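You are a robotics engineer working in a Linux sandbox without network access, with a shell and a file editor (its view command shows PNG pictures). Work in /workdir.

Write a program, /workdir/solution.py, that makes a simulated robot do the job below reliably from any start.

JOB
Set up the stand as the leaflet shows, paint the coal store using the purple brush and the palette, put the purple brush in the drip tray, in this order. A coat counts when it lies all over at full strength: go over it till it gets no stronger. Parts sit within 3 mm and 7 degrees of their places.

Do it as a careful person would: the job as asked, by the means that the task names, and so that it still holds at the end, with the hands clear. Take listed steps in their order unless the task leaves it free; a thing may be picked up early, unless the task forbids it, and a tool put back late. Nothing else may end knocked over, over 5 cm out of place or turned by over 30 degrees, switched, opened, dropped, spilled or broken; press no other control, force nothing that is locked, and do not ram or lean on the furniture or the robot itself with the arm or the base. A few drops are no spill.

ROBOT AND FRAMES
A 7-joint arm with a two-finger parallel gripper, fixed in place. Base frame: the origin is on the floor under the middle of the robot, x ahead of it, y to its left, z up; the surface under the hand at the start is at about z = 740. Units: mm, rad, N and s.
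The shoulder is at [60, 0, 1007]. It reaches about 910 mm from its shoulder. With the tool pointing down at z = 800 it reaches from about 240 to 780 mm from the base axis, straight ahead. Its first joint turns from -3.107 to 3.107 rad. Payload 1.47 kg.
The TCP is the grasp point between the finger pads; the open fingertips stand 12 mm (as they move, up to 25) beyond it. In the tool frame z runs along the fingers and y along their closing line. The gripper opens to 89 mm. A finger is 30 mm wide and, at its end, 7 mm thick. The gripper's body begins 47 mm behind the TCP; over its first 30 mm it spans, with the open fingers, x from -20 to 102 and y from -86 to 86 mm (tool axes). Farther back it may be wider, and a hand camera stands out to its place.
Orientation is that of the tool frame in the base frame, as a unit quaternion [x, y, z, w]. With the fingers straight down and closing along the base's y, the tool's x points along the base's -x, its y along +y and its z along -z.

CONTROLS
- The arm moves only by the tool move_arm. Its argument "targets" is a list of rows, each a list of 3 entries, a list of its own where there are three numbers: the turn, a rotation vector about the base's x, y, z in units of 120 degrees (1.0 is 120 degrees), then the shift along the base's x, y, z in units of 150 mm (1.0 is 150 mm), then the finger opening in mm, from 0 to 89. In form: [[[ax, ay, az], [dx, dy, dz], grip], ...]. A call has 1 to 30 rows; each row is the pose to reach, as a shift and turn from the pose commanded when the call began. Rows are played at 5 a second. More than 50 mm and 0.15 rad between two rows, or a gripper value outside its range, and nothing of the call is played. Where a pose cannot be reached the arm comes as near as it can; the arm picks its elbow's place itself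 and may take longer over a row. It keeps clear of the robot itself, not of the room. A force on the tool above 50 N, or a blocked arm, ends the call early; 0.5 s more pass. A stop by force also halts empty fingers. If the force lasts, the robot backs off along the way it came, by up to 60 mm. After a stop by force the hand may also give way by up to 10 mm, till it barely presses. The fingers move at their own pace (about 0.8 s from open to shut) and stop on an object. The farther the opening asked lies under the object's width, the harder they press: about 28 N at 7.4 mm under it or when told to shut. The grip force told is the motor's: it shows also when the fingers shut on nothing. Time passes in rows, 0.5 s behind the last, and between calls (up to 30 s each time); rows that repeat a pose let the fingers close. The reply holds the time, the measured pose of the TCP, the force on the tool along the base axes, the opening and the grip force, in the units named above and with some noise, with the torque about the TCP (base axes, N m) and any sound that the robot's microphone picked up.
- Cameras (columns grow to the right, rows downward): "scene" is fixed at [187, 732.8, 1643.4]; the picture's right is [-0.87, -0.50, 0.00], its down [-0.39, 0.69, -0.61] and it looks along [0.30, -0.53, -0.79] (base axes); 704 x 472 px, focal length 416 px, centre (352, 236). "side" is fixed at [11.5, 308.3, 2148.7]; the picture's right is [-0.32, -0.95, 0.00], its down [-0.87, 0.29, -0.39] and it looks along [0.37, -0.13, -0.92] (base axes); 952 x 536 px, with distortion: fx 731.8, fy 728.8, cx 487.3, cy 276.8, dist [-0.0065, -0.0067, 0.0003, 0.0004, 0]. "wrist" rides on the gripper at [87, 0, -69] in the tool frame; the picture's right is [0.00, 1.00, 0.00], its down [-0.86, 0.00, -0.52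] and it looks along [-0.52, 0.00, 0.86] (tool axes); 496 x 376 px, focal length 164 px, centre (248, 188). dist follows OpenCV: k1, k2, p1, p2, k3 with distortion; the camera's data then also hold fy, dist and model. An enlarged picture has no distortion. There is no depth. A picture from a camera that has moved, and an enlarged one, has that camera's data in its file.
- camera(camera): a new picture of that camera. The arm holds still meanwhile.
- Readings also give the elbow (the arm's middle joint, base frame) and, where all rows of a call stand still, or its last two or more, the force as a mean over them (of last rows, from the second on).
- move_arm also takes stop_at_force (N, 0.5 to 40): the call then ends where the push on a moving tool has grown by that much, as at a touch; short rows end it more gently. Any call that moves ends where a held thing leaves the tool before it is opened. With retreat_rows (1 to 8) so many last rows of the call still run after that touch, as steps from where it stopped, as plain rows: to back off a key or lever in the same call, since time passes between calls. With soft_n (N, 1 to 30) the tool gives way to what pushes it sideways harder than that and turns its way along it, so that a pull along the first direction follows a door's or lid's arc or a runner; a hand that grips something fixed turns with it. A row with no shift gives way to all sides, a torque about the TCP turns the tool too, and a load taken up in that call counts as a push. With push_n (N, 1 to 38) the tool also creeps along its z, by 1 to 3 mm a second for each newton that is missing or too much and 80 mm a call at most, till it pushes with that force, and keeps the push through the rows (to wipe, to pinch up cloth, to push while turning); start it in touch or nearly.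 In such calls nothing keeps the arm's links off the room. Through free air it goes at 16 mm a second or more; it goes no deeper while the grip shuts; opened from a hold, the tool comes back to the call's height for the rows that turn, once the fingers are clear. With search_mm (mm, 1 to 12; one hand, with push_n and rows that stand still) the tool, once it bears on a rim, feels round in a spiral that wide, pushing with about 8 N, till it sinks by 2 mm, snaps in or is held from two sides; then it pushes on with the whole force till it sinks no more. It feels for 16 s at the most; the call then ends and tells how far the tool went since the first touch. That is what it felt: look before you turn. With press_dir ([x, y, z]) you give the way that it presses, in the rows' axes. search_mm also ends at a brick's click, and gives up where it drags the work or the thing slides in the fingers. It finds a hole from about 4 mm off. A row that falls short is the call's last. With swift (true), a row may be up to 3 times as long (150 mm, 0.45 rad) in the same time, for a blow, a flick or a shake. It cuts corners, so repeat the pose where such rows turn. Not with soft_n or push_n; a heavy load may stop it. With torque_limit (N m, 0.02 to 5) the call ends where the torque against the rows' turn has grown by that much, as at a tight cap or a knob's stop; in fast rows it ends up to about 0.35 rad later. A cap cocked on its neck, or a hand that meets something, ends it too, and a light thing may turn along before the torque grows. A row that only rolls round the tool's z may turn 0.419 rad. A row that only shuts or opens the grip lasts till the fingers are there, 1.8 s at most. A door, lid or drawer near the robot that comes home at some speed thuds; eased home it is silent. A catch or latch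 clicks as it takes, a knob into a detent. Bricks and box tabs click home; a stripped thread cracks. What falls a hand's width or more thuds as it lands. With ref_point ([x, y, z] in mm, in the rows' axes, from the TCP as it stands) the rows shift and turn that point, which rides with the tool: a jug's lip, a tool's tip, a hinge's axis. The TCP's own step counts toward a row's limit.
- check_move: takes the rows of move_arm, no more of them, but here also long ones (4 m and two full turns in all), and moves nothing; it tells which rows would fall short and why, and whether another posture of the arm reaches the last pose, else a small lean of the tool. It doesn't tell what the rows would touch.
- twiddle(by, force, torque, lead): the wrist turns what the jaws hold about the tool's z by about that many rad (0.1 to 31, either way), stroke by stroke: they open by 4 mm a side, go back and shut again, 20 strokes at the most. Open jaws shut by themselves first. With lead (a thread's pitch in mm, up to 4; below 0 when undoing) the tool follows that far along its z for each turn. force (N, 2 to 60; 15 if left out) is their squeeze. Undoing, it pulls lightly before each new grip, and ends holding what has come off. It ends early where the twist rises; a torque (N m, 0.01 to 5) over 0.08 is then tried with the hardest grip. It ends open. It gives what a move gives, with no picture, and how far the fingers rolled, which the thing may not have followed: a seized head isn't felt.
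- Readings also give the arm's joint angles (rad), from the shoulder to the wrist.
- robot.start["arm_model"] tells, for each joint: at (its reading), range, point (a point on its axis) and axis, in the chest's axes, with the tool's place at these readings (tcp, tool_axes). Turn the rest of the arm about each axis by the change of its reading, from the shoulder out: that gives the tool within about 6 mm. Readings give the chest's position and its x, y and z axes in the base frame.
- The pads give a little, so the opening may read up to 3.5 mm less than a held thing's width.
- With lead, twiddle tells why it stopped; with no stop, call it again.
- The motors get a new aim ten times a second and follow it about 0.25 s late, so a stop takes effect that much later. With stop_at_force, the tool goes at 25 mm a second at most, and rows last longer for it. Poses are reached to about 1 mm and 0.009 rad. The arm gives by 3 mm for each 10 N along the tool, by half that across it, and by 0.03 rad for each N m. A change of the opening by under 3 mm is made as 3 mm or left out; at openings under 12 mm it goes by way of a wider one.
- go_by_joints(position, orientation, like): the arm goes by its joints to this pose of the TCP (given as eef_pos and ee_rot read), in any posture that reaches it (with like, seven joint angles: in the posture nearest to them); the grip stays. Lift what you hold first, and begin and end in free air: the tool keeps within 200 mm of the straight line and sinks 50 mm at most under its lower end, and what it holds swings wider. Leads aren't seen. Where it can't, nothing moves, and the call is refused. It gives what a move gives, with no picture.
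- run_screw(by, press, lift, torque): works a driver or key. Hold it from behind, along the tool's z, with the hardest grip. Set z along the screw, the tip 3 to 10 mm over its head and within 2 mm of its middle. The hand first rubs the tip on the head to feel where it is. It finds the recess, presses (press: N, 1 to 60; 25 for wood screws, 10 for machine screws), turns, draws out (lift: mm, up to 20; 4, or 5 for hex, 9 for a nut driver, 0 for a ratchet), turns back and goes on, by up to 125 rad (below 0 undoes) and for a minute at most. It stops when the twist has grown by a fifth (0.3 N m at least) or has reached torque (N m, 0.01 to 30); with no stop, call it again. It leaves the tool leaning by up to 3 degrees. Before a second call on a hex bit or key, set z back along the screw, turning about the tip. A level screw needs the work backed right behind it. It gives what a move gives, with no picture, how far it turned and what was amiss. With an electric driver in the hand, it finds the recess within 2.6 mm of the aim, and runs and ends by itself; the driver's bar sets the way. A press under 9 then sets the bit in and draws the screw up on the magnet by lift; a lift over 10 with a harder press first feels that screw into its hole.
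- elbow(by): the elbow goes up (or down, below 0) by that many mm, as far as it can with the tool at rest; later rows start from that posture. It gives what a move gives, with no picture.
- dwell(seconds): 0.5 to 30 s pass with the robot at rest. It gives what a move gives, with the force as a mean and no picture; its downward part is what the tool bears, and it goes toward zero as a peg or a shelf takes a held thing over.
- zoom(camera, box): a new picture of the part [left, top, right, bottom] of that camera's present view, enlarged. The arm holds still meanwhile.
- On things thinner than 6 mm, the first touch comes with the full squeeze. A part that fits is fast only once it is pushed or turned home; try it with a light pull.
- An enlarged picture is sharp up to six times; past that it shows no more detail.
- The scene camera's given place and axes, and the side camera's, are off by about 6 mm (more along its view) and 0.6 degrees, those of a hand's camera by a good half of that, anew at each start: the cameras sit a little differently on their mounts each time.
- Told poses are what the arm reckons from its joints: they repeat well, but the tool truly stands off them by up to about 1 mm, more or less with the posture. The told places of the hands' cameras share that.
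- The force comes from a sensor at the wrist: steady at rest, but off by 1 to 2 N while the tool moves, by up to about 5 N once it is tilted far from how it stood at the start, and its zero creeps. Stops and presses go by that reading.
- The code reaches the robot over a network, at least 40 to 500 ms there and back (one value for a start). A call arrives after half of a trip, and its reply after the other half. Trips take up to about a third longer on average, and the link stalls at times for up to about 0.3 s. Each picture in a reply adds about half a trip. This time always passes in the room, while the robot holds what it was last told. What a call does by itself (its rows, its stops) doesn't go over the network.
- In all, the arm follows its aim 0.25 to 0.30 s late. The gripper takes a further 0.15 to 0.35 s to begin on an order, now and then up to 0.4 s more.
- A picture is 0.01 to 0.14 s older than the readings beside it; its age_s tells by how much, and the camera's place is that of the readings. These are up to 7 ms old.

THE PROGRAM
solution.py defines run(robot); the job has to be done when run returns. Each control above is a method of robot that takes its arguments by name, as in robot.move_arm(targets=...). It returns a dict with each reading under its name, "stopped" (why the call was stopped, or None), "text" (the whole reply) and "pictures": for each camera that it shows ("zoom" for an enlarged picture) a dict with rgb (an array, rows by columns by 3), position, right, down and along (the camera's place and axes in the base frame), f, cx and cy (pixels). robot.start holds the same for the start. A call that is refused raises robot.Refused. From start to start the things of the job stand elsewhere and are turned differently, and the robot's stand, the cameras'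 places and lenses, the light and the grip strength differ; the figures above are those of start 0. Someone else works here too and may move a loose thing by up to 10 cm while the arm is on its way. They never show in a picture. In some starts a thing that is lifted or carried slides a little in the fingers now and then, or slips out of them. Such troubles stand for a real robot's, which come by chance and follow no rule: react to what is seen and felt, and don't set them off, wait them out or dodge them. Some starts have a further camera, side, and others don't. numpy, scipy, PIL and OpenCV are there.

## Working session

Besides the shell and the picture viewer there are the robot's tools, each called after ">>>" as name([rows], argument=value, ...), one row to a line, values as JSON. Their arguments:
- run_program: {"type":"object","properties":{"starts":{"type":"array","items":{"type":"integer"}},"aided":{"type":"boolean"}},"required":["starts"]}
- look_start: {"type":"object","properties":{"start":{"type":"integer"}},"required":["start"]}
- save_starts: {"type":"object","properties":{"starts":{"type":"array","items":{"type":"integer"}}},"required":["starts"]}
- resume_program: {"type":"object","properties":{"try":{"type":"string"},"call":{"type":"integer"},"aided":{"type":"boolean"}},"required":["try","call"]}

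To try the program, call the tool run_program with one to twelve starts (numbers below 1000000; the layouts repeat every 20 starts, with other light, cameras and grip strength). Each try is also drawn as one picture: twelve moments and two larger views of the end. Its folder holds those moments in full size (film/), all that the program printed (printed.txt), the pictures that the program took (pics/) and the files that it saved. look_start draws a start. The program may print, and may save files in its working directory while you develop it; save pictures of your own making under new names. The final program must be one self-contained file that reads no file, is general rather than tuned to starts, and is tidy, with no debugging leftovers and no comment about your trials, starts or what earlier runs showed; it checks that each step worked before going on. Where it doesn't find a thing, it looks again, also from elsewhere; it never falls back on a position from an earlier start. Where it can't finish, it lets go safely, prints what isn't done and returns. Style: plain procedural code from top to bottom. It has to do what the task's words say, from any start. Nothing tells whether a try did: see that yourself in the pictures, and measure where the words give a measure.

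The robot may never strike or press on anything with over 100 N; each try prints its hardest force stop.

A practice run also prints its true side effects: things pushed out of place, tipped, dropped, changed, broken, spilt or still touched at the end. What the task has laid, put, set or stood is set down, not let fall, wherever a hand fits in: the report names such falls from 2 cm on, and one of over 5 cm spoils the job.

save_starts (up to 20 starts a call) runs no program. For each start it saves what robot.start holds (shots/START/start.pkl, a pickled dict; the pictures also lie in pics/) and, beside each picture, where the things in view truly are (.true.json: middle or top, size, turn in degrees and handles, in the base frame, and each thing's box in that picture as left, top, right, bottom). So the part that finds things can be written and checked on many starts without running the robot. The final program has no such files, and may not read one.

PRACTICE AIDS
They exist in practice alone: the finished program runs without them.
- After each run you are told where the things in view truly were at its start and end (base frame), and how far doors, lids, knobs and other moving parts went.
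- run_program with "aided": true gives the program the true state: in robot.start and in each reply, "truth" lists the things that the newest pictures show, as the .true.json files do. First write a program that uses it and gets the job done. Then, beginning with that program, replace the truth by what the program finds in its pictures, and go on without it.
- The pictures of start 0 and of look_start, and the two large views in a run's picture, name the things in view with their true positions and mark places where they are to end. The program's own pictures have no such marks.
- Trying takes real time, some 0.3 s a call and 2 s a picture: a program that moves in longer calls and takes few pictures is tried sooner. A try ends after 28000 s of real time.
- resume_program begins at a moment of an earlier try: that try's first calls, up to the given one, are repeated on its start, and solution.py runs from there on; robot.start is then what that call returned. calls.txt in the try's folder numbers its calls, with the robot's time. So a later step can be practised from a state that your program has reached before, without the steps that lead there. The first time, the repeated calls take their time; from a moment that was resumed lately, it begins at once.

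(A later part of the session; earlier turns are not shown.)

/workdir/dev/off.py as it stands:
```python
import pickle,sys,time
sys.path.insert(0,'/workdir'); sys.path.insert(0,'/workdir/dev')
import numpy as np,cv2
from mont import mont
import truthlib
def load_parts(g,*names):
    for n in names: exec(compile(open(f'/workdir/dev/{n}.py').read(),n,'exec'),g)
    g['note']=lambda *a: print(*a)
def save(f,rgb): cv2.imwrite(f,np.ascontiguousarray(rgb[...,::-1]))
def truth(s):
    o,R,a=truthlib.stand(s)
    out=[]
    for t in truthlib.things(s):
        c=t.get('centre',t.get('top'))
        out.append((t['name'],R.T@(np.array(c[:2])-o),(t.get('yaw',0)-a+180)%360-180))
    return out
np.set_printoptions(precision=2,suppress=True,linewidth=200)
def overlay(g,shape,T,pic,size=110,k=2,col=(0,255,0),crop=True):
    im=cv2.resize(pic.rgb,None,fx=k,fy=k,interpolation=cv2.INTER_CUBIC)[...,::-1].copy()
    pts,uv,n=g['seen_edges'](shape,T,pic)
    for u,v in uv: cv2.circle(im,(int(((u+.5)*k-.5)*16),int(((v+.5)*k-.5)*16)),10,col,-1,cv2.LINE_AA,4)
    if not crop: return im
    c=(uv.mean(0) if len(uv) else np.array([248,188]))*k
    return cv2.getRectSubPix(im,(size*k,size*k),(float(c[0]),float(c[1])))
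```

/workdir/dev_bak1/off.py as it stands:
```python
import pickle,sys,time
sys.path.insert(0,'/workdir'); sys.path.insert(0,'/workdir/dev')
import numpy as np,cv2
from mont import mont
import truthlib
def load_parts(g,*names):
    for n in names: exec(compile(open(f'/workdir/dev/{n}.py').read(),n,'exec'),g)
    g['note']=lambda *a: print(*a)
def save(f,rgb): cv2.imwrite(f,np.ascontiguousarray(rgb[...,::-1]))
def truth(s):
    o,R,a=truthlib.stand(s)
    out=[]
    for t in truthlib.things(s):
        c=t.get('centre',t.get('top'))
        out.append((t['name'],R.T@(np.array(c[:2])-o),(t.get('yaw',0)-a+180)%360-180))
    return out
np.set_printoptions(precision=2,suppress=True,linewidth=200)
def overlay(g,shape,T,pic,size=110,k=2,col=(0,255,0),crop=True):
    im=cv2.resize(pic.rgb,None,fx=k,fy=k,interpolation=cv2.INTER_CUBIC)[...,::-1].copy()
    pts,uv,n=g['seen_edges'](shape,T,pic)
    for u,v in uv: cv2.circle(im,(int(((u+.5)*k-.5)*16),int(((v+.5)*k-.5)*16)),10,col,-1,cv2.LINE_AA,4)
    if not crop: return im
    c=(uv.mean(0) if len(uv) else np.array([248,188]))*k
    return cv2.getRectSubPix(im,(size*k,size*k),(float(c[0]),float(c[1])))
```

View /workdir/tmp_m.png

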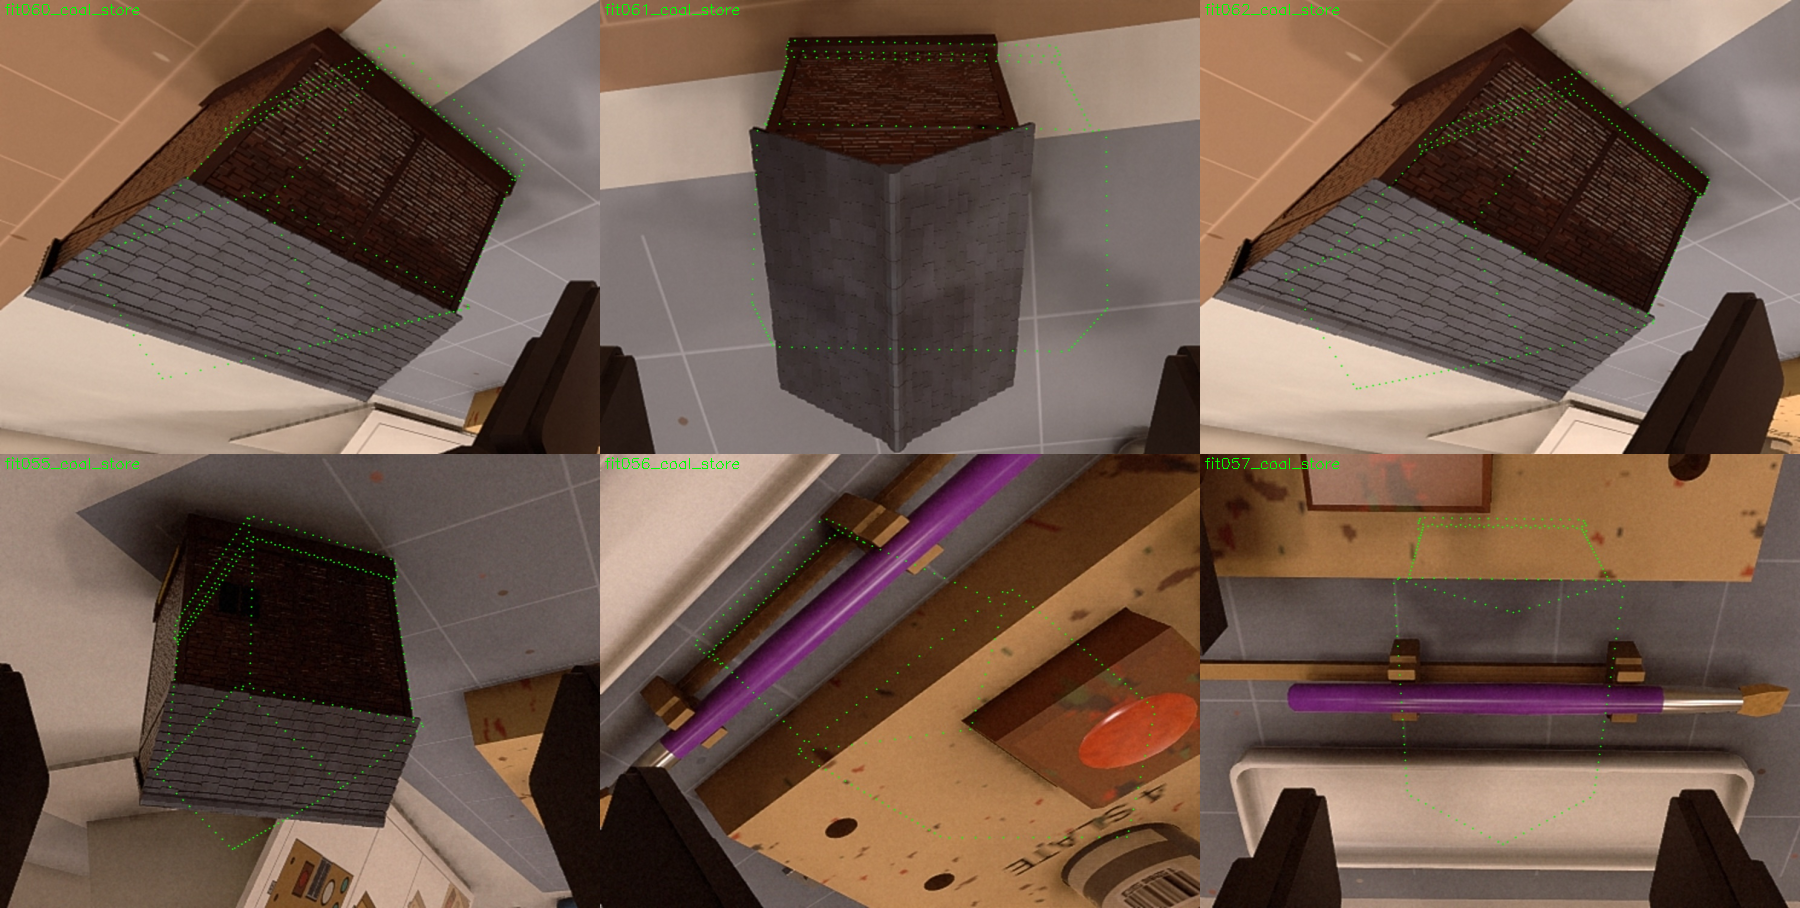

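```bash
cd /workdir; for r in runs/017* runs/024_* runs/025_*; do grep -B3 -A7 "slipped" $r/log.txt | grep -E "gripped|slipped|travel|hold|confirm" | grep -v candidate | cut -c1-90 | sed "s#^#${r:5} #" | head -5; done; grep -A12 -m1 "no free way" runs/025_start11/log.txt | cut -c1-170;  grep -B4 -m1 "no free way" runs/025_start11/log.txt | cut -c1-170; cat dev/t_det4.py | head -40
```

```text
024_start15 [99.0] confirm brown pot 0.78 [-0.01 -0.06 -0.14] [ 0.  0. -0.]
024_start15 [104.5] gripped 33.9 22.0 [0.3, -0.3, -0.2]
024_start15 [106.6] TROUBLE the brown pot slipped out of the fingers
024_start15 [153.3] travel 14 rows, height 117.58 joints [0.49 0.41 0.09 1.83 0.25 1.36 0.48] planned 
024_start15 [153.3] confirm brown pot 0.78 [ 0.18  0.48 -0.14] [ 0.  0. -0.]
024_start18 [488.3] confirm cradle 0.99 [-0.03 -0.03  0.04] [0.   0.   0.01]
024_start18 [491.8] gripped 68.0 22.5 [-0.6, -0.4, 0.2]
024_start18 [494.2] TROUBLE the cradle slipped out of the fingers
024_start18 [535.0] travel 8 rows, height 94.42 joints [ 0.08  0.53  0.04  1.71 -0.03  0.9  -1.03] pla
024_start18 [535.0] confirm cradle 0.99 [-0.1  -0.31  0.07] [0.  0.  0.1]
024_start5 [383.1] confirm palette 0.95 [ 0.1  -0.03  0.15] [ 0.    0.   -0.03]
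024_start5 [387.0] gripped 42.0 25.0 [0.2, 0.0, 0.2]
024_start5 [388.9] TROUBLE the palette slipped out of the fingers
024_start5 [427.8] travel 8 rows, height 99.84 joints [ 0.1   0.9  -0.07  1.07  0.07  1.17  0.18] pla
024_start5 [427.8] confirm palette 0.92 [-0.17  0.63 -0.77] [ 0.    0.   -0.08]
025_start1 [488.7] confirm cradle 1.0 [ 0.04  0.04 -0.09] [0.   0.   0.02]
025_start1 [492.7] gripped 68.0 24.2 [-0.4, -0.1, -0.2]
025_start1 [496.5] TROUBLE the cradle slipped out of the fingers
025_start1 [536.6] travel 15 rows, height 94.5 joints [ 0.6   0.4   0.26  1.94 -0.14  0.82  0.27] pla
025_start1 [536.6] confirm cradle 1.0 [0.28 0.07 0.07] [0.   0.   0.02]
025_start15 [132.9] confirm red pot 0.75 [-0.01 -0.11 -0.38] [0. 0. 0.]
025_start15 [138.4] gripped 33.9 21.9 [0.0, 0.0, 0.0]
025_start15 [141.0] TROUBLE the red pot slipped out of the fingers
025_start15 [186.1] travel 18 rows, height 113.49 joints [ 0.7   0.11  0.25  2.27 -0.04  0.76  0.2 ] p
025_start15 [186.1] confirm red pot 0.88 [ 0.18  0.71 -0.47] [0. 0. 0.]
025_start16 [390.6] confirm palette 0.9 [ 0.1  -0.03 -0.21] [0.   0.   0.01]
025_start16 [394.6] gripped 52.1 27.7 [0.2, -0.2, 0.8]
025_start16 [397.0] TROUBLE the palette slipped out of the fingers
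025_start16 [449.0] travel 9 rows, height 101.75 joints [ 0.41 -0.69  0.16  3.01  0.14  0.82  0.21] pl
025_start2 [490.6] confirm beaker 0.95 [-0.04  0.05  0.33] [ 0.  0. -0.]
025_start2 [496.0] gripped 43.7 19.8 [0.2, -0.5, 0.7]
025_start2 [498.6] TROUBLE the beaker slipped out of the fingers
025_start2 [546.2] travel 16 rows, height 101.41 joints [ 0.85  0.15  0.5   2.27 -0.1   0.74 -0.41] p
025_start7 [316.6] confirm thimble cup 0.68 [-0.01  0.14  0.29] [ 0.  0. -0.]
025_start7 [321.1] gripped 29.4 27.2 [-0.5, 0.4, 2.3]
025_start7 [328.8] TROUBLE the thimble cup slipped out of the fingers
025_start7 [375.7] travel 18 rows, height 103.25 joints [ 0.8  -0.07  0.53  2.5   0.05  0.7  -0.03] p
025_start7 [375.7] confirm thimble cup 0.22 [-3.59  4.56  0.02] [0. 0. 0.]
[242.6] TROUBLE there is no free way for the hand
[252.8] travel 5 rows, height 73.4 joints [ 0.74  1.18  0.24  0.9  -1.14  0.62 -1.83] planned [ 0.9   1.16 -0.1   0.93 -0.76  0.5  -1.94]
[296.1]   candidate red pot 0.76 [-230.18  174.24   -0.08] [0. 0. 0.] [-0.54  0.7  -0.1 ]
[296.1]   candidate red pot 0.07 [-241.04  153.41   -0.34] [0. 0. 0.] [-1.13  0.96 -0.18]
[296.1]   candidate red pot 0.33 [-130.38  216.71    0.23] [0. 0. 0.] [-0.99  0.56  0.07]
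[296.1]   candidate coal store 0.36 [221.34 111.63  -0.63] [ 0.    0.   61.46] [-0.84 -0.14  0.42]
[296.1]   candidate coal store 0.34 [ 34.2  -95.55   0.26] [0.   0.   2.06] [-0.43 -0.18  0.39]
[296.1]   candidate coal store 0.25 [ 95.11 -94.43   0.13] [0.   0.   0.32] [-0.56 -0.14  0.38]
[296.1] plan red pot 10.32 tilt -45.0 at [  6.21 -23.18  44.22] width 34 place [220.  80.   0.] 120.0
[318.3] travel 27 rows, height 116.39 joints [ 0.77  1.1   0.18  0.93 -1.01  0.63 -1.91] planned [ 0.89  1.09 -0.09  0.96 -0.72  0.54 -2.  ]
[318.3]    fit picture 18
[318.3] confirm red pot 0.8 [-1.23 -0.68  0.34] [0. 0. 0.]
[320.5]    fit picture 19
[233.7] confirm red pot 0.79 [-0.6  -0.43 -0.04] [0. 0. 0.]
[236.0]    fit picture 17
[236.0] confirm red pot 0.83 [-0.11  0.13 -0.05] [0. 0. 0.]
[242.6] gripped 33.5 27.1 [-0.2, -0.1, 0.7]
[242.6] TROUBLE there is no free way for the hand
from off import *
load_parts(globals(),'p1_base','p2_stand','p3_parts')
only=sys.argv[1].split(',')
for s in map(int,sys.argv[2:]):
    t0=time.time()
    d=pickle.load(open(f'/workdir/sv/{s}.pkl','rb')); S.stand=d['stand']; pics=d['pics']
    S.wood=colour_at(pics,apply(S.stand,np.linspace([-140,-72,22],[140,-72,22])))
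    list_things(); print('start',s)
    for it in S.things:
        if any(o in it.name for o in only): locate(it,pics)
    print([(n,xy,round(y)) for n,xy,y in truth(s) if any(o in n for o in only)],round(time.time()-t0,1))
```

```bash
cd /workdir && ls && wc -l dev/p*.py dev/hook.py && cat build.sh && cat dev/p1_base.py
```

```text
build.sh
dev
dev_bak1
lg.sh
mont.py
pics
resume.txt
runs
shots
solution.py
start0
sv
tmp_m.png
tmp_map.png
  413 dev/p1_base.py
  104 dev/p2_stand.py
  206 dev/p3_parts.py
  125 dev/p4_room.py
  287 dev/p5_hands.py
  132 dev/p6_paint.py
  105 dev/p7_run.py
   60 dev/hook.py
 1432 total
cd /workdir; cat dev/p1_base.py dev/p2_stand.py dev/p3_parts.py dev/p4_room.py dev/p5_hands.py $(ls dev/p6_*.py 2>/dev/null) ${1:-dev/p7_run.py} dev/hook.py > solution.py; python3 -c "import ast;ast.parse(open('/workdir/solution.py').read())"
"""Set up the painting stand, paint the coal store's taped gable, lay the brush in the drip tray.

Poses are 4x4 matrices; lengths are in mm and angles in degrees (joint angles in rad).
The stand's frame has its origin on the table under the stand's middle, with x to the
right and y to the back as the leaflet draws it.
"""
from functools import lru_cache
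from itertools import product
from types import SimpleNamespace

import cv2
import numpy as np
from scipy.optimize import least_squares
from scipy.spatial import ConvexHull
from scipy.spatial.transform import Rotation

S = SimpleNamespace()  # what is known about the robot and the room


class Trouble(Exception):
    """A step did not work."""


# ---------------------------------------------------------------- geometry

inv = np.linalg.inv
norm = np.linalg.norm


def pose(x=0, y=0, z=0, rx=0, ry=0, rz=0):
    """A shift and a turn, the turn given as a rotation vector."""
    T = np.eye(4)
    T[:3, :3] = Rotation.from_rotvec([rx, ry, rz], degrees=True).as_matrix()
    T[:3, 3] = x, y, z
    return T


def apply(T, points):
    return np.asarray(points, float) @ np.swapaxes(T[..., :3, :3], -1, -2) + T[..., None, :3, 3] \
        if T.ndim > 2 else np.asarray(points, float) @ T[:3, :3].T + T[:3, 3]


def turn_of(T):
    return Rotation.from_matrix(T[..., :3, :3]).as_rotvec(degrees=True)


def bearing(v):
    return np.degrees(np.arctan2(v[1], v[0]))


def raised(T, dz):
    return pose(z=dz) @ T


def hand(heading, tilt=0):
    """Fingers down, the camera's side towards heading, then leaning that way by tilt."""
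    return pose(rz=heading) @ pose(ry=-tilt) @ pose(rx=180)


def ring(r, z, x=0, y=0, n=48):
    a = np.arange(n) * 2 * np.pi / n
    return np.c_[x + r * np.cos(a), y + r * np.sin(a), np.full(n, z)]


def oblong(w, d, z, x=0, y=0):
    return np.array([[x + i * w / 2, y + j * d / 2, z] for i, j in ((-1, -1), (1, -1), (1, 1), (-1, 1))])


def block(w, d, z0, z1, x=0, y=0):
    return np.vstack([oblong(w, d, z0, x, y), oblong(w, d, z1, x, y)])


def bevelled(w, d, z0, z1, below, above):
    return np.vstack([oblong(w - 2 * below, d - 2 * below, z0), block(w, d, z0 + below, z1 - above),
                      oblong(w - 2 * above, d - 2 * above, z1)])


def turned(*profile, n=48):
    return np.vstack([ring(r, z, n=n) for r, z in profile])


def make_shape(solids, marks=(), step=2.5):
    """Convex solids, with closed lines marked on their tops, as points along their edges.

    An edge row holds: point, direction, the two faces' normals, 0 smooth / 1 sharp / 2 mark.
    """
    planes, edges = [], []
    for corners in solids:
        hull = ConvexHull(corners)
        planes.append(np.unique(hull.equations.round(4), axis=0))
        for i, others in enumerate(hull.neighbors):
            for k, j in enumerate(others):
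                n1, n2 = hull.equations[[i, j], :3]
                if i < j and n1 @ n2 < 0.9999:
                    edges.append((*corners[np.delete(hull.simplices[i], k)], n1, n2, n1 @ n2 < 0.78))
    for line in marks:
        edges += [(a, b, (0, 0, 1), (0, 0, 1), 2) for a, b in zip(line, np.roll(line, -1, 0))]
    rows = []
    for a, b, n1, n2, kind in edges:
        n = max(1, round(norm(b - a) / step))
        rows += [np.r_[a + (b - a) * (i + 0.5) / n, (b - a) / norm(b - a), n1, n2, kind] for i in range(n)]
    return SimpleNamespace(solids=solids, corners=np.vstack(solids), planes=planes, edges=np.array(rows))


# ---------------------------------------------------------------- the things' shapes

TABLE_Z = 740
STAND_TOP = 22
STAND = make_shape(
    [block(304, 156, 0, STAND_TOP)],
    [ring(r, STAND_TOP, x, y, n) for r, x, y, n in (
        (17.4, -90, 50, 32), (17.4, -30, 50, 32), (17.4, 30, 50, 32), (17.4, 90, 50, 32),
        (13.4, -126, -10, 28), (13.4, -126, -56, 28), (22.4, -62, -32, 40), (17.3, 0, -44, 32),
        (4.7, 130, 8, 16), (4.7, 130, -48, 16))]
    + [oblong(21.2, 33.2, STAND_TOP, -134, 50), oblong(43.1, 53.1, STAND_TOP, 62, -32)], step=4)
POT = make_shape([turned((15.7, 0), (17, 1.3), (17, 45.5), (13, 54)), turned((13, 54), (13, 69), (12, 70))])
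CUP = make_shape([turned((12.5, 0), (14.85, 26))])
BEAKER = make_shape([turned((20.7, 0), (22, 1.3), (22, 48))], [ring(19, 48)])
SPONGE = make_shape([bevelled(20, 32, 0, 30, 1.5, 1.5)])
HANDLE = make_shape([turned((15.5, 0), (17, 1.5), (17, 45), (16, 48)), bevelled(12, 12, 48, 57, 0, 1.5)], step=1.5)
PALETTE = make_shape([bevelled(42, 52, 0, 16, 1.3, 0)], [ring(12.9, 18)])
CRADLE = make_shape([block(53.6, 68, 0, 14)], [oblong(47.2, 61.4, 14), oblong(13, 13, 10)])
STORE = make_shape([block(46.2, 60, 0, 7), block(43.4, 59, 7, 49.3), np.vstack([oblong(49.5, 60, 49.3), oblong(0.2, 60, 67.3)])])
TAPE = np.linspace([-10, -30, 5], [10, -30, 5], 9)  # points on the store's tape
GABLE = np.vstack([TAPE, [[-22, -30, 47], [22, -30, 47], [0, -31, 66]]])
TRAY = make_shape([block(180, 50, 10, 12)], step=4)
LEAFLET = make_shape([apply(pose(z=16, rx=59), block(416, 292, -3, 0, y=146))], step=8)
BRUSH = make_shape([turned((3.2, 0), (4.2, 1.3), (4.4, 30), (4.9, 70), (4.25, 112.2), n=32), turned((4.25, 112.2), (3.4, 136), n=32),
                    turned((3.3, 136), (3.45, 139), (2.3, 145), (0.4, 150), n=16)], step=2.5)


# ---------------------------------------------------------------- the arm

def read(reply):
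    S.reply = reply
    S.tool = pose(*reply["eef_pos"], *Rotation.from_quat(reply["ee_rot"]).as_rotvec(degrees=True))
    S.joints = np.array(reply["joint angles"])
    S.width = reply["width"]
    return reply


def learn_arm(start):
    model = start["arm_model"]
    axes, origin = np.array(start["chest axes"]).T, np.array(start["chest position"])
    S.axes = np.array(model["axis"]) @ axes.T
    S.axes /= norm(S.axes, axis=1, keepdims=True)
    S.pivots = np.array(model["point"]) @ axes.T + origin
    S.rest_joints, S.limits = np.array(model["at"]), np.array(model["range"])
    turn = Rotation.from_matrix(axes @ np.array(model["tool_axes"]).T).as_rotvec(degrees=True)
    S.rest_tool = pose(*axes @ model["tcp"] + origin, *turn)


def forward(q):
    """Tool poses, joint axes and joint places for rows of joint angles."""
    T = np.tile(np.eye(4), (len(q), 1, 1))
    axes, pivots = [], []
    for j in range(7):
        axes.append(T[:, :3, :3] @ S.axes[j])
        pivots.append(T[:, :3, :3] @ S.pivots[j] + T[:, :3, 3])
        T[:, :3, :3] = T[:, :3, :3] @ Rotation.from_rotvec(np.outer(q[:, j] - S.rest_joints[j], S.axes[j])).as_matrix()
        T[:, :3, 3] = pivots[-1] - T[:, :3, :3] @ S.pivots[j]
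    return T @ S.rest_tool, np.stack(axes, 1), np.stack(pivots, 1)


def inverse(goals, near=None):
    """Elbow-up joint angles for tool poses, and whether each is reached with room to spare."""
    goals = np.reshape(goals, (-1, 4, 4))
    if near is None:
        q = np.tile([0, 0.2, 0, 2.1, 0, 0.85, 0], (len(goals), 1))
        q[:, 0] = bearing_from_shoulder(goals[:, :3, 3].T) * np.pi / 180
        D = inv(forward(q)[0]) @ goals
        q[:, 6] = np.arctan2(D[:, 1, 0] - D[:, 0, 1], D[:, 0, 0] + D[:, 1, 1])
    else:
        q = np.broadcast_to(near, (len(goals), 7))
    low, high = np.maximum(S.limits[:, 0] + 0.2, [-3, -3, -3, 0.5, -2.4, 0.12, -3]), S.limits[:, 1] - [.1, .1, .1, .08, .65, .1, .2]
    for i in range(24):
        T, axes, pivots = forward(q)
        error = np.c_[(goals - T)[:, :3, 3] / 300, np.radians(turn_of(goals @ inv(T)))]
        J = np.concatenate([np.cross(axes, T[:, None, :3, 3] - pivots) / 300, axes], 2)
        wish = -q * [0, 0, 0.4, 0, 0.03, 0, 0] * (i < 18)
        rest = error - np.einsum("nj,njk->nk", wish, J)
        step = wish + (J @ np.linalg.solve(J.swapaxes(1, 2) @ J + 1e-3 * np.eye(6), rest[..., None]))[..., 0]
        q = np.clip(q + step / np.maximum(1, abs(step).max(1, keepdims=True) / 0.4), low, high)
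    return q, norm(error, axis=1) < 0.003


def bearing_from_shoulder(p):
    return bearing([p[0] - S.pivots[0, 0], p[1] - S.pivots[0, 1]])


def play(rows, **options):
    """Play rows of (turn, shift) with the present finger opening."""
    targets = [[(np.asarray(turn) / 120).tolist(), (np.asarray(shift) / 150).tolist(), float(S.grip)]
               for turn, shift in rows]
    stopped = read(S.robot.move_arm(targets=targets, **options))["stopped"]
    if S.held is not None and "left the tool" in (stopped or ""):
        name, S.held = S.held.name, None
        raise Trouble(f"the {name} slipped out of the fingers")
    return stopped


def move(goal, step=30, **options):
    """Go straight to a pose; return why the move was stopped, if it was."""
    shift, turn = (goal - S.tool)[:3, 3], turn_of(goal @ inv(S.tool))
    if norm(turn) < 0.5:
        turn = 0 * turn
    n = int(np.clip(np.ceil(max(norm(shift) / step, norm(turn) / 6)), 1, 29))
    return play([(turn * min(i, n) / n, shift * min(i, n) / n) for i in range(1, n + 2)], **options)


def fingers(opening):
    S.grip = np.clip(opening, 0, 89)
    play([(np.zeros(3), np.zeros(3))] * 3)


def swing(goal, q):
    """Go to a pose by the joints."""
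    try:
        stopped = read(S.robot.go_by_joints(position=goal[:3, 3].tolist(), like=q.tolist(),
                                            orientation=Rotation.from_matrix(goal[:3, :3]).as_quat().tolist()))["stopped"]
    except S.robot.Refused as refusal:
        raise Trouble(f"the arm cannot go there ({refusal})")
    read(S.robot.dwell(seconds=0.5))
    if stopped:
        raise Trouble(stopped)


def tip_reach(opening):
    """How far the fingertips stand beyond the TCP: the fingers swing on 55 mm links."""
    return np.sqrt(55 ** 2 - (opening / 2 - 9) ** 2) - 30


def gripper_solids(opening):
    """The fingers and the gripper's body in the tool's frame."""
    profile = (0, 0), (7, 0), (12.5, -18), (18, -42), (32, -64), (0, -64)
    return [np.array([[x, side * (opening / 2 + y), tip_reach(opening) + z] for y, z in profile for x in (-15.5, 15.5)])
            for side in (-1, 1)] + [block(42, max(100, opening + 84), -150, -46)]


# ---------------------------------------------------------------- pictures

NOMINAL_CAMERA = pose(86.6, 0, -69.3) @ pose(ry=-31.08) @ pose(rz=90)


def picture(raw, mount=None):
    """A picture with its camera's pose; mount is given for the camera on the hand."""
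    frame = np.eye(4)
    frame[:3] = np.c_[raw["right"], raw["down"], raw["along"], raw["position"]]
    pic = SimpleNamespace(rgb=raw["rgb"], f=raw["f"], centre=np.array([raw["cx"], raw["cy"]]) - 0.5,
                          frame=frame, blockers=[])
    if mount is not None:
        pic.tool = frame @ inv(NOMINAL_CAMERA)
        pic.tool[:3, 3] = S.tool[:3, 3]
        pic.frame = pic.tool @ mount
        pic.blockers = [ConvexHull(apply(pic.tool, solid)).equations for solid in gripper_solids(S.width)]
    return pic


def zoom(u, v, times):
    w, h = 248 / times, 188 / times
    u, v = float(np.clip(u, w, 496 - w)), float(np.clip(v, h, 376 - h))
    return picture(S.robot.zoom(camera="wrist", box=[u - w, v - h, u + w, v + h])["pictures"]["zoom"], S.mount)


def photo(points, margin=10):
    """The largest picture from the hand that shows these points with a margin around them."""
    local = apply(inv(S.tool @ S.mount), np.reshape(points, (-1, 3)))
    local = np.vstack([local + [margin, margin, 0], local - [margin, margin, 0]])
    uv = np.clip(164 * local[:, :2] / np.maximum(local[:, 2:], 10) + [248, 188], 0, [496, 376])
    times = np.clip(min([496, 376] / (np.ptp(uv, axis=0) + 1)), 1, 6)
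    return zoom(*(uv.min(0) + uv.max(0)) / 2, times)


def project(pic, points):
    local = (points - pic.frame[:3, 3]) @ pic.frame[:3, :3]
    return pic.f * local[..., :2] / np.maximum(local[..., 2:], 1e-3) + pic.centre


def sample(image, uv):
    uv = np.clip(uv, -9, 9999).astype(np.float32)
    return cv2.remap(image, uv[..., 0], uv[..., 1], cv2.INTER_LINEAR)


def in_view(pic, uv, border=3):
    return ((uv > border) & (uv < np.array(pic.rgb.shape[1::-1]) - 1 - border)).all(-1)


def hidden(points, eye, solids, grow):
    """Which points have one of the convex solids, grown by so much, between them and the eye."""
    result = np.zeros(len(points), bool)
    for planes in solids:
        a = points @ planes[:, :3].T + planes[:, 3] - grow
        b = eye @ planes[:, :3].T + planes[:, 3] - grow
        t = a / (a - b + 1e-9)
        enter, leave = np.where(a > 0, np.where(b > 0, 9, t), 0), np.where((a <= 0) & (b > 0), t, 1)
        result |= enter.max(1) < leave.min(1)
    return result


def placed_planes(shape, T):
    return [planes @ inv(T) for planes in shape.planes]


def seen_edges(shape, T, pic, blockers=()):
    """The edge points that a picture should show, their pixels and the edges' normals there."""
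    eye = apply(inv(T), pic.frame[:3, 3])
    E = shape.edges
    faces = [((eye - E[:, :3]) * E[:, k:k + 3]).sum(1) > 0 for k in (6, 9)]
    E = E[np.where(E[:, 12] > 0, faces[0] | faces[1], faces[0] != faces[1])]
    E = E[(E[:, 12] == 2) | ~hidden(E[:, :3], eye, shape.planes, -0.15)]
    points = apply(T, E[:, :3])
    uv = project(pic, points)
    along = project(pic, apply(T, E[:, :3] + E[:, 3:6])) - uv
    keep = in_view(pic, uv) & ~hidden(points, pic.frame[:3, 3], [*pic.blockers, *blockers], 1.0)
    along = along[keep] / (norm(along[keep], axis=1, keepdims=True) + 1e-9)
    return points[keep], uv[keep], along[:, ::-1] * [-1, 1]


def edge_field(rgb, blur):
    """Edge direction (as the doubled angle), of length near 1 on a clear edge and 0 elsewhere."""
    image = cv2.GaussianBlur(rgb.astype(np.float32), (0, 0), 0.8)
    gx, gy = cv2.Scharr(image, -1, 1, 0) / 32, cv2.Scharr(image, -1, 0, 1) / 32
    xx, yy, xy = (gx * gx).sum(2), (gy * gy).sum(2), (gx * gy).sum(2)
    field = np.dstack([xx - yy, 2 * xy]) / (xx + yy + 12)[..., None]
    return cv2.GaussianBlur(field, (0, 0), blur) if blur else field


def doubled(normals):
    return np.c_[normals[:, 0] ** 2 - normals[:, 1] ** 2, 2 * normals[:, 0] * normals[:, 1]]


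def edge_offsets(pic, uv, normals, reach):
    """How far along each normal the strongest edge lies, in pixels, and a weight for it."""
    steps = np.arange(-reach - 1, reach + 1.1, 0.5)
    line = uv[:, None] + steps[:, None] * normals[:, None]
    light = cv2.GaussianBlur((pic.rgb.astype(np.float32) / 255) ** 2.2, (0, 0), 0.7)
    profile = sum(sample(light, line + k * normals[:, None, ::-1] * [1, -1]) for k in (-1.5, 0, 1.5)) / 3
    slope = norm(profile[:, 2:] - profile[:, :-2], axis=2) * 116 / (profile.mean((1, 2))[:, None] + 0.003) ** 0.55
    k, i = slope[:, 1:-1].argmax(1) + 1, np.arange(len(uv))
    a, b, c = slope[i, k - 1], slope[i, k], slope[i, k + 1]
    offsets = steps[k + 1] + np.clip(0.25 * (a - c) / np.minimum(a - 2 * b + c, -1e-6), -0.25, 0.25)
    return offsets, np.clip((b - 1.5) / 4, 0, 1) * (b >= a) * (b >= c) * in_view(pic, uv, reach + 2)


def fit(shape, T, pics, spread, about=None, blockers=(), search=True):
    """Lay a shape's edges on the pictures' edges.

    The pose may change by about spread (three shifts, three turns) in the frame about.
    Returns the pose and the share of the edges that are really there.
    """
    about = T if about is None else about
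    basis = np.diag(spread)[np.flatnonzero(spread)].astype(float)
    local = inv(about) @ T

    def posed(x):
        return about @ pose(*x @ basis) @ local

    def views(x):
        for pic in pics:
            points, uv, normals = seen_edges(shape, posed(x), pic, blockers)
            if len(points) > 5:
                nudges = [posed(x + 0.01 * e) @ inv(posed(x)) for e in np.eye(len(x))]
                yield pic, uv, normals, np.stack([(project(pic, apply(N, points)) - uv) / 0.01 for N in nudges])

    x = np.zeros(len(basis))
    if search:
        rng = np.random.default_rng(0)
        tries = rng.uniform(-1, 1, (3000, len(x)))
        data = [(edge_field(pic.rgb, 1.5), uv[::k], doubled(normals[::k]), J[:, ::k])
                for pic, uv, normals, J in views(x) for k in [len(uv) // 130 + 1]]
        for jitter in (0.1, 0.04, 0.015, 0):
            score = sum(np.einsum("tnk,nk->t", sample(field, uv + np.tensordot(tries, J, 1)), directions)
                        for field, uv, directions, J in data) / max(1, sum(len(d[1]) for d in data))
            best = tries[np.argsort(0.015 * (tries ** 2).sum(1) - score)[:25]]
            tries = np.vstack([best, np.repeat(best, 30, 0) + rng.normal(0, jitter, (750, len(x)))])
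        x = best[0]
    for reach in (4, 3, 2, 2):
        data = [(*edge_offsets(pic, uv, normals, reach), np.einsum("dnk,nk->nd", J, normals))
                for pic, uv, normals, J in views(x)]
        if not data:
            return T, 0.0
        offsets, weights, J = map(np.concatenate, zip(*data))
        dx = np.zeros(len(x))
        for _ in range(5):
            w = weights / (1 + ((offsets - J @ dx) / (0.3 * reach)) ** 2)
            dx = np.linalg.solve(J.T * w @ J + 6 * np.eye(len(x)), J.T * w @ offsets - 6 * x)
        x = x + dx
    return posed(x), float(np.mean(weights * (abs(offsets - J @ dx) < 1.2)))


def plan_view(pic, frame, xs, ys, z):
    """A picture as seen from straight above at height z of a frame, and where it is valid."""
    if not hasattr(pic, "clear"):
        pic.clear = np.zeros(pic.rgb.shape[:2], np.uint8)
        pic.clear[3:-3, 3:-3] = 1
        if pic.blockers:
            v, u = np.mgrid[:pic.rgb.shape[0]:4, :pic.rgb.shape[1]:4]
            rays = np.c_[(np.c_[u.ravel(), v.ravel()] - pic.centre) / pic.f, np.ones(u.size)]
            free = ~hidden(apply(pic.frame, 400 * rays), pic.frame[:3, 3], pic.blockers, 3)
            pic.clear &= cv2.resize(free.reshape(u.shape).astype(np.uint8), pic.clear.shape[::-1])
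    grid = (inv(pic.frame) @ frame @ pose(xs[0], ys[0], z))[:3, [0, 1, 3]] * [xs[1] - xs[0], ys[1] - ys[0], 1]
    lens = np.array([[pic.f, 0, pic.centre[0]], [0, pic.f, pic.centre[1]], [0, 0, 1]])
    image, clear = (cv2.warpPerspective(a, lens @ grid, (len(xs), len(ys)), flags=cv2.INTER_LINEAR | cv2.WARP_INVERSE_MAP)
                    for a in (pic.rgb, pic.clear))
    ahead = np.add.outer(grid[2, 1] * np.arange(len(ys)), grid[2, 0] * np.arange(len(xs))) > -grid[2, 2]
    return image, (cv2.erode(clear, np.ones((5, 5))) > 0) & ahead


def log_colour(rgb):
    """Brightness, redness and blueness, as logarithms."""
    r, g, b = np.moveaxis(np.log(np.asarray(rgb, np.float32) + 4), -1, 0)
    return np.stack([(r + g + b) / 3, r - g, b - g], -1)
```

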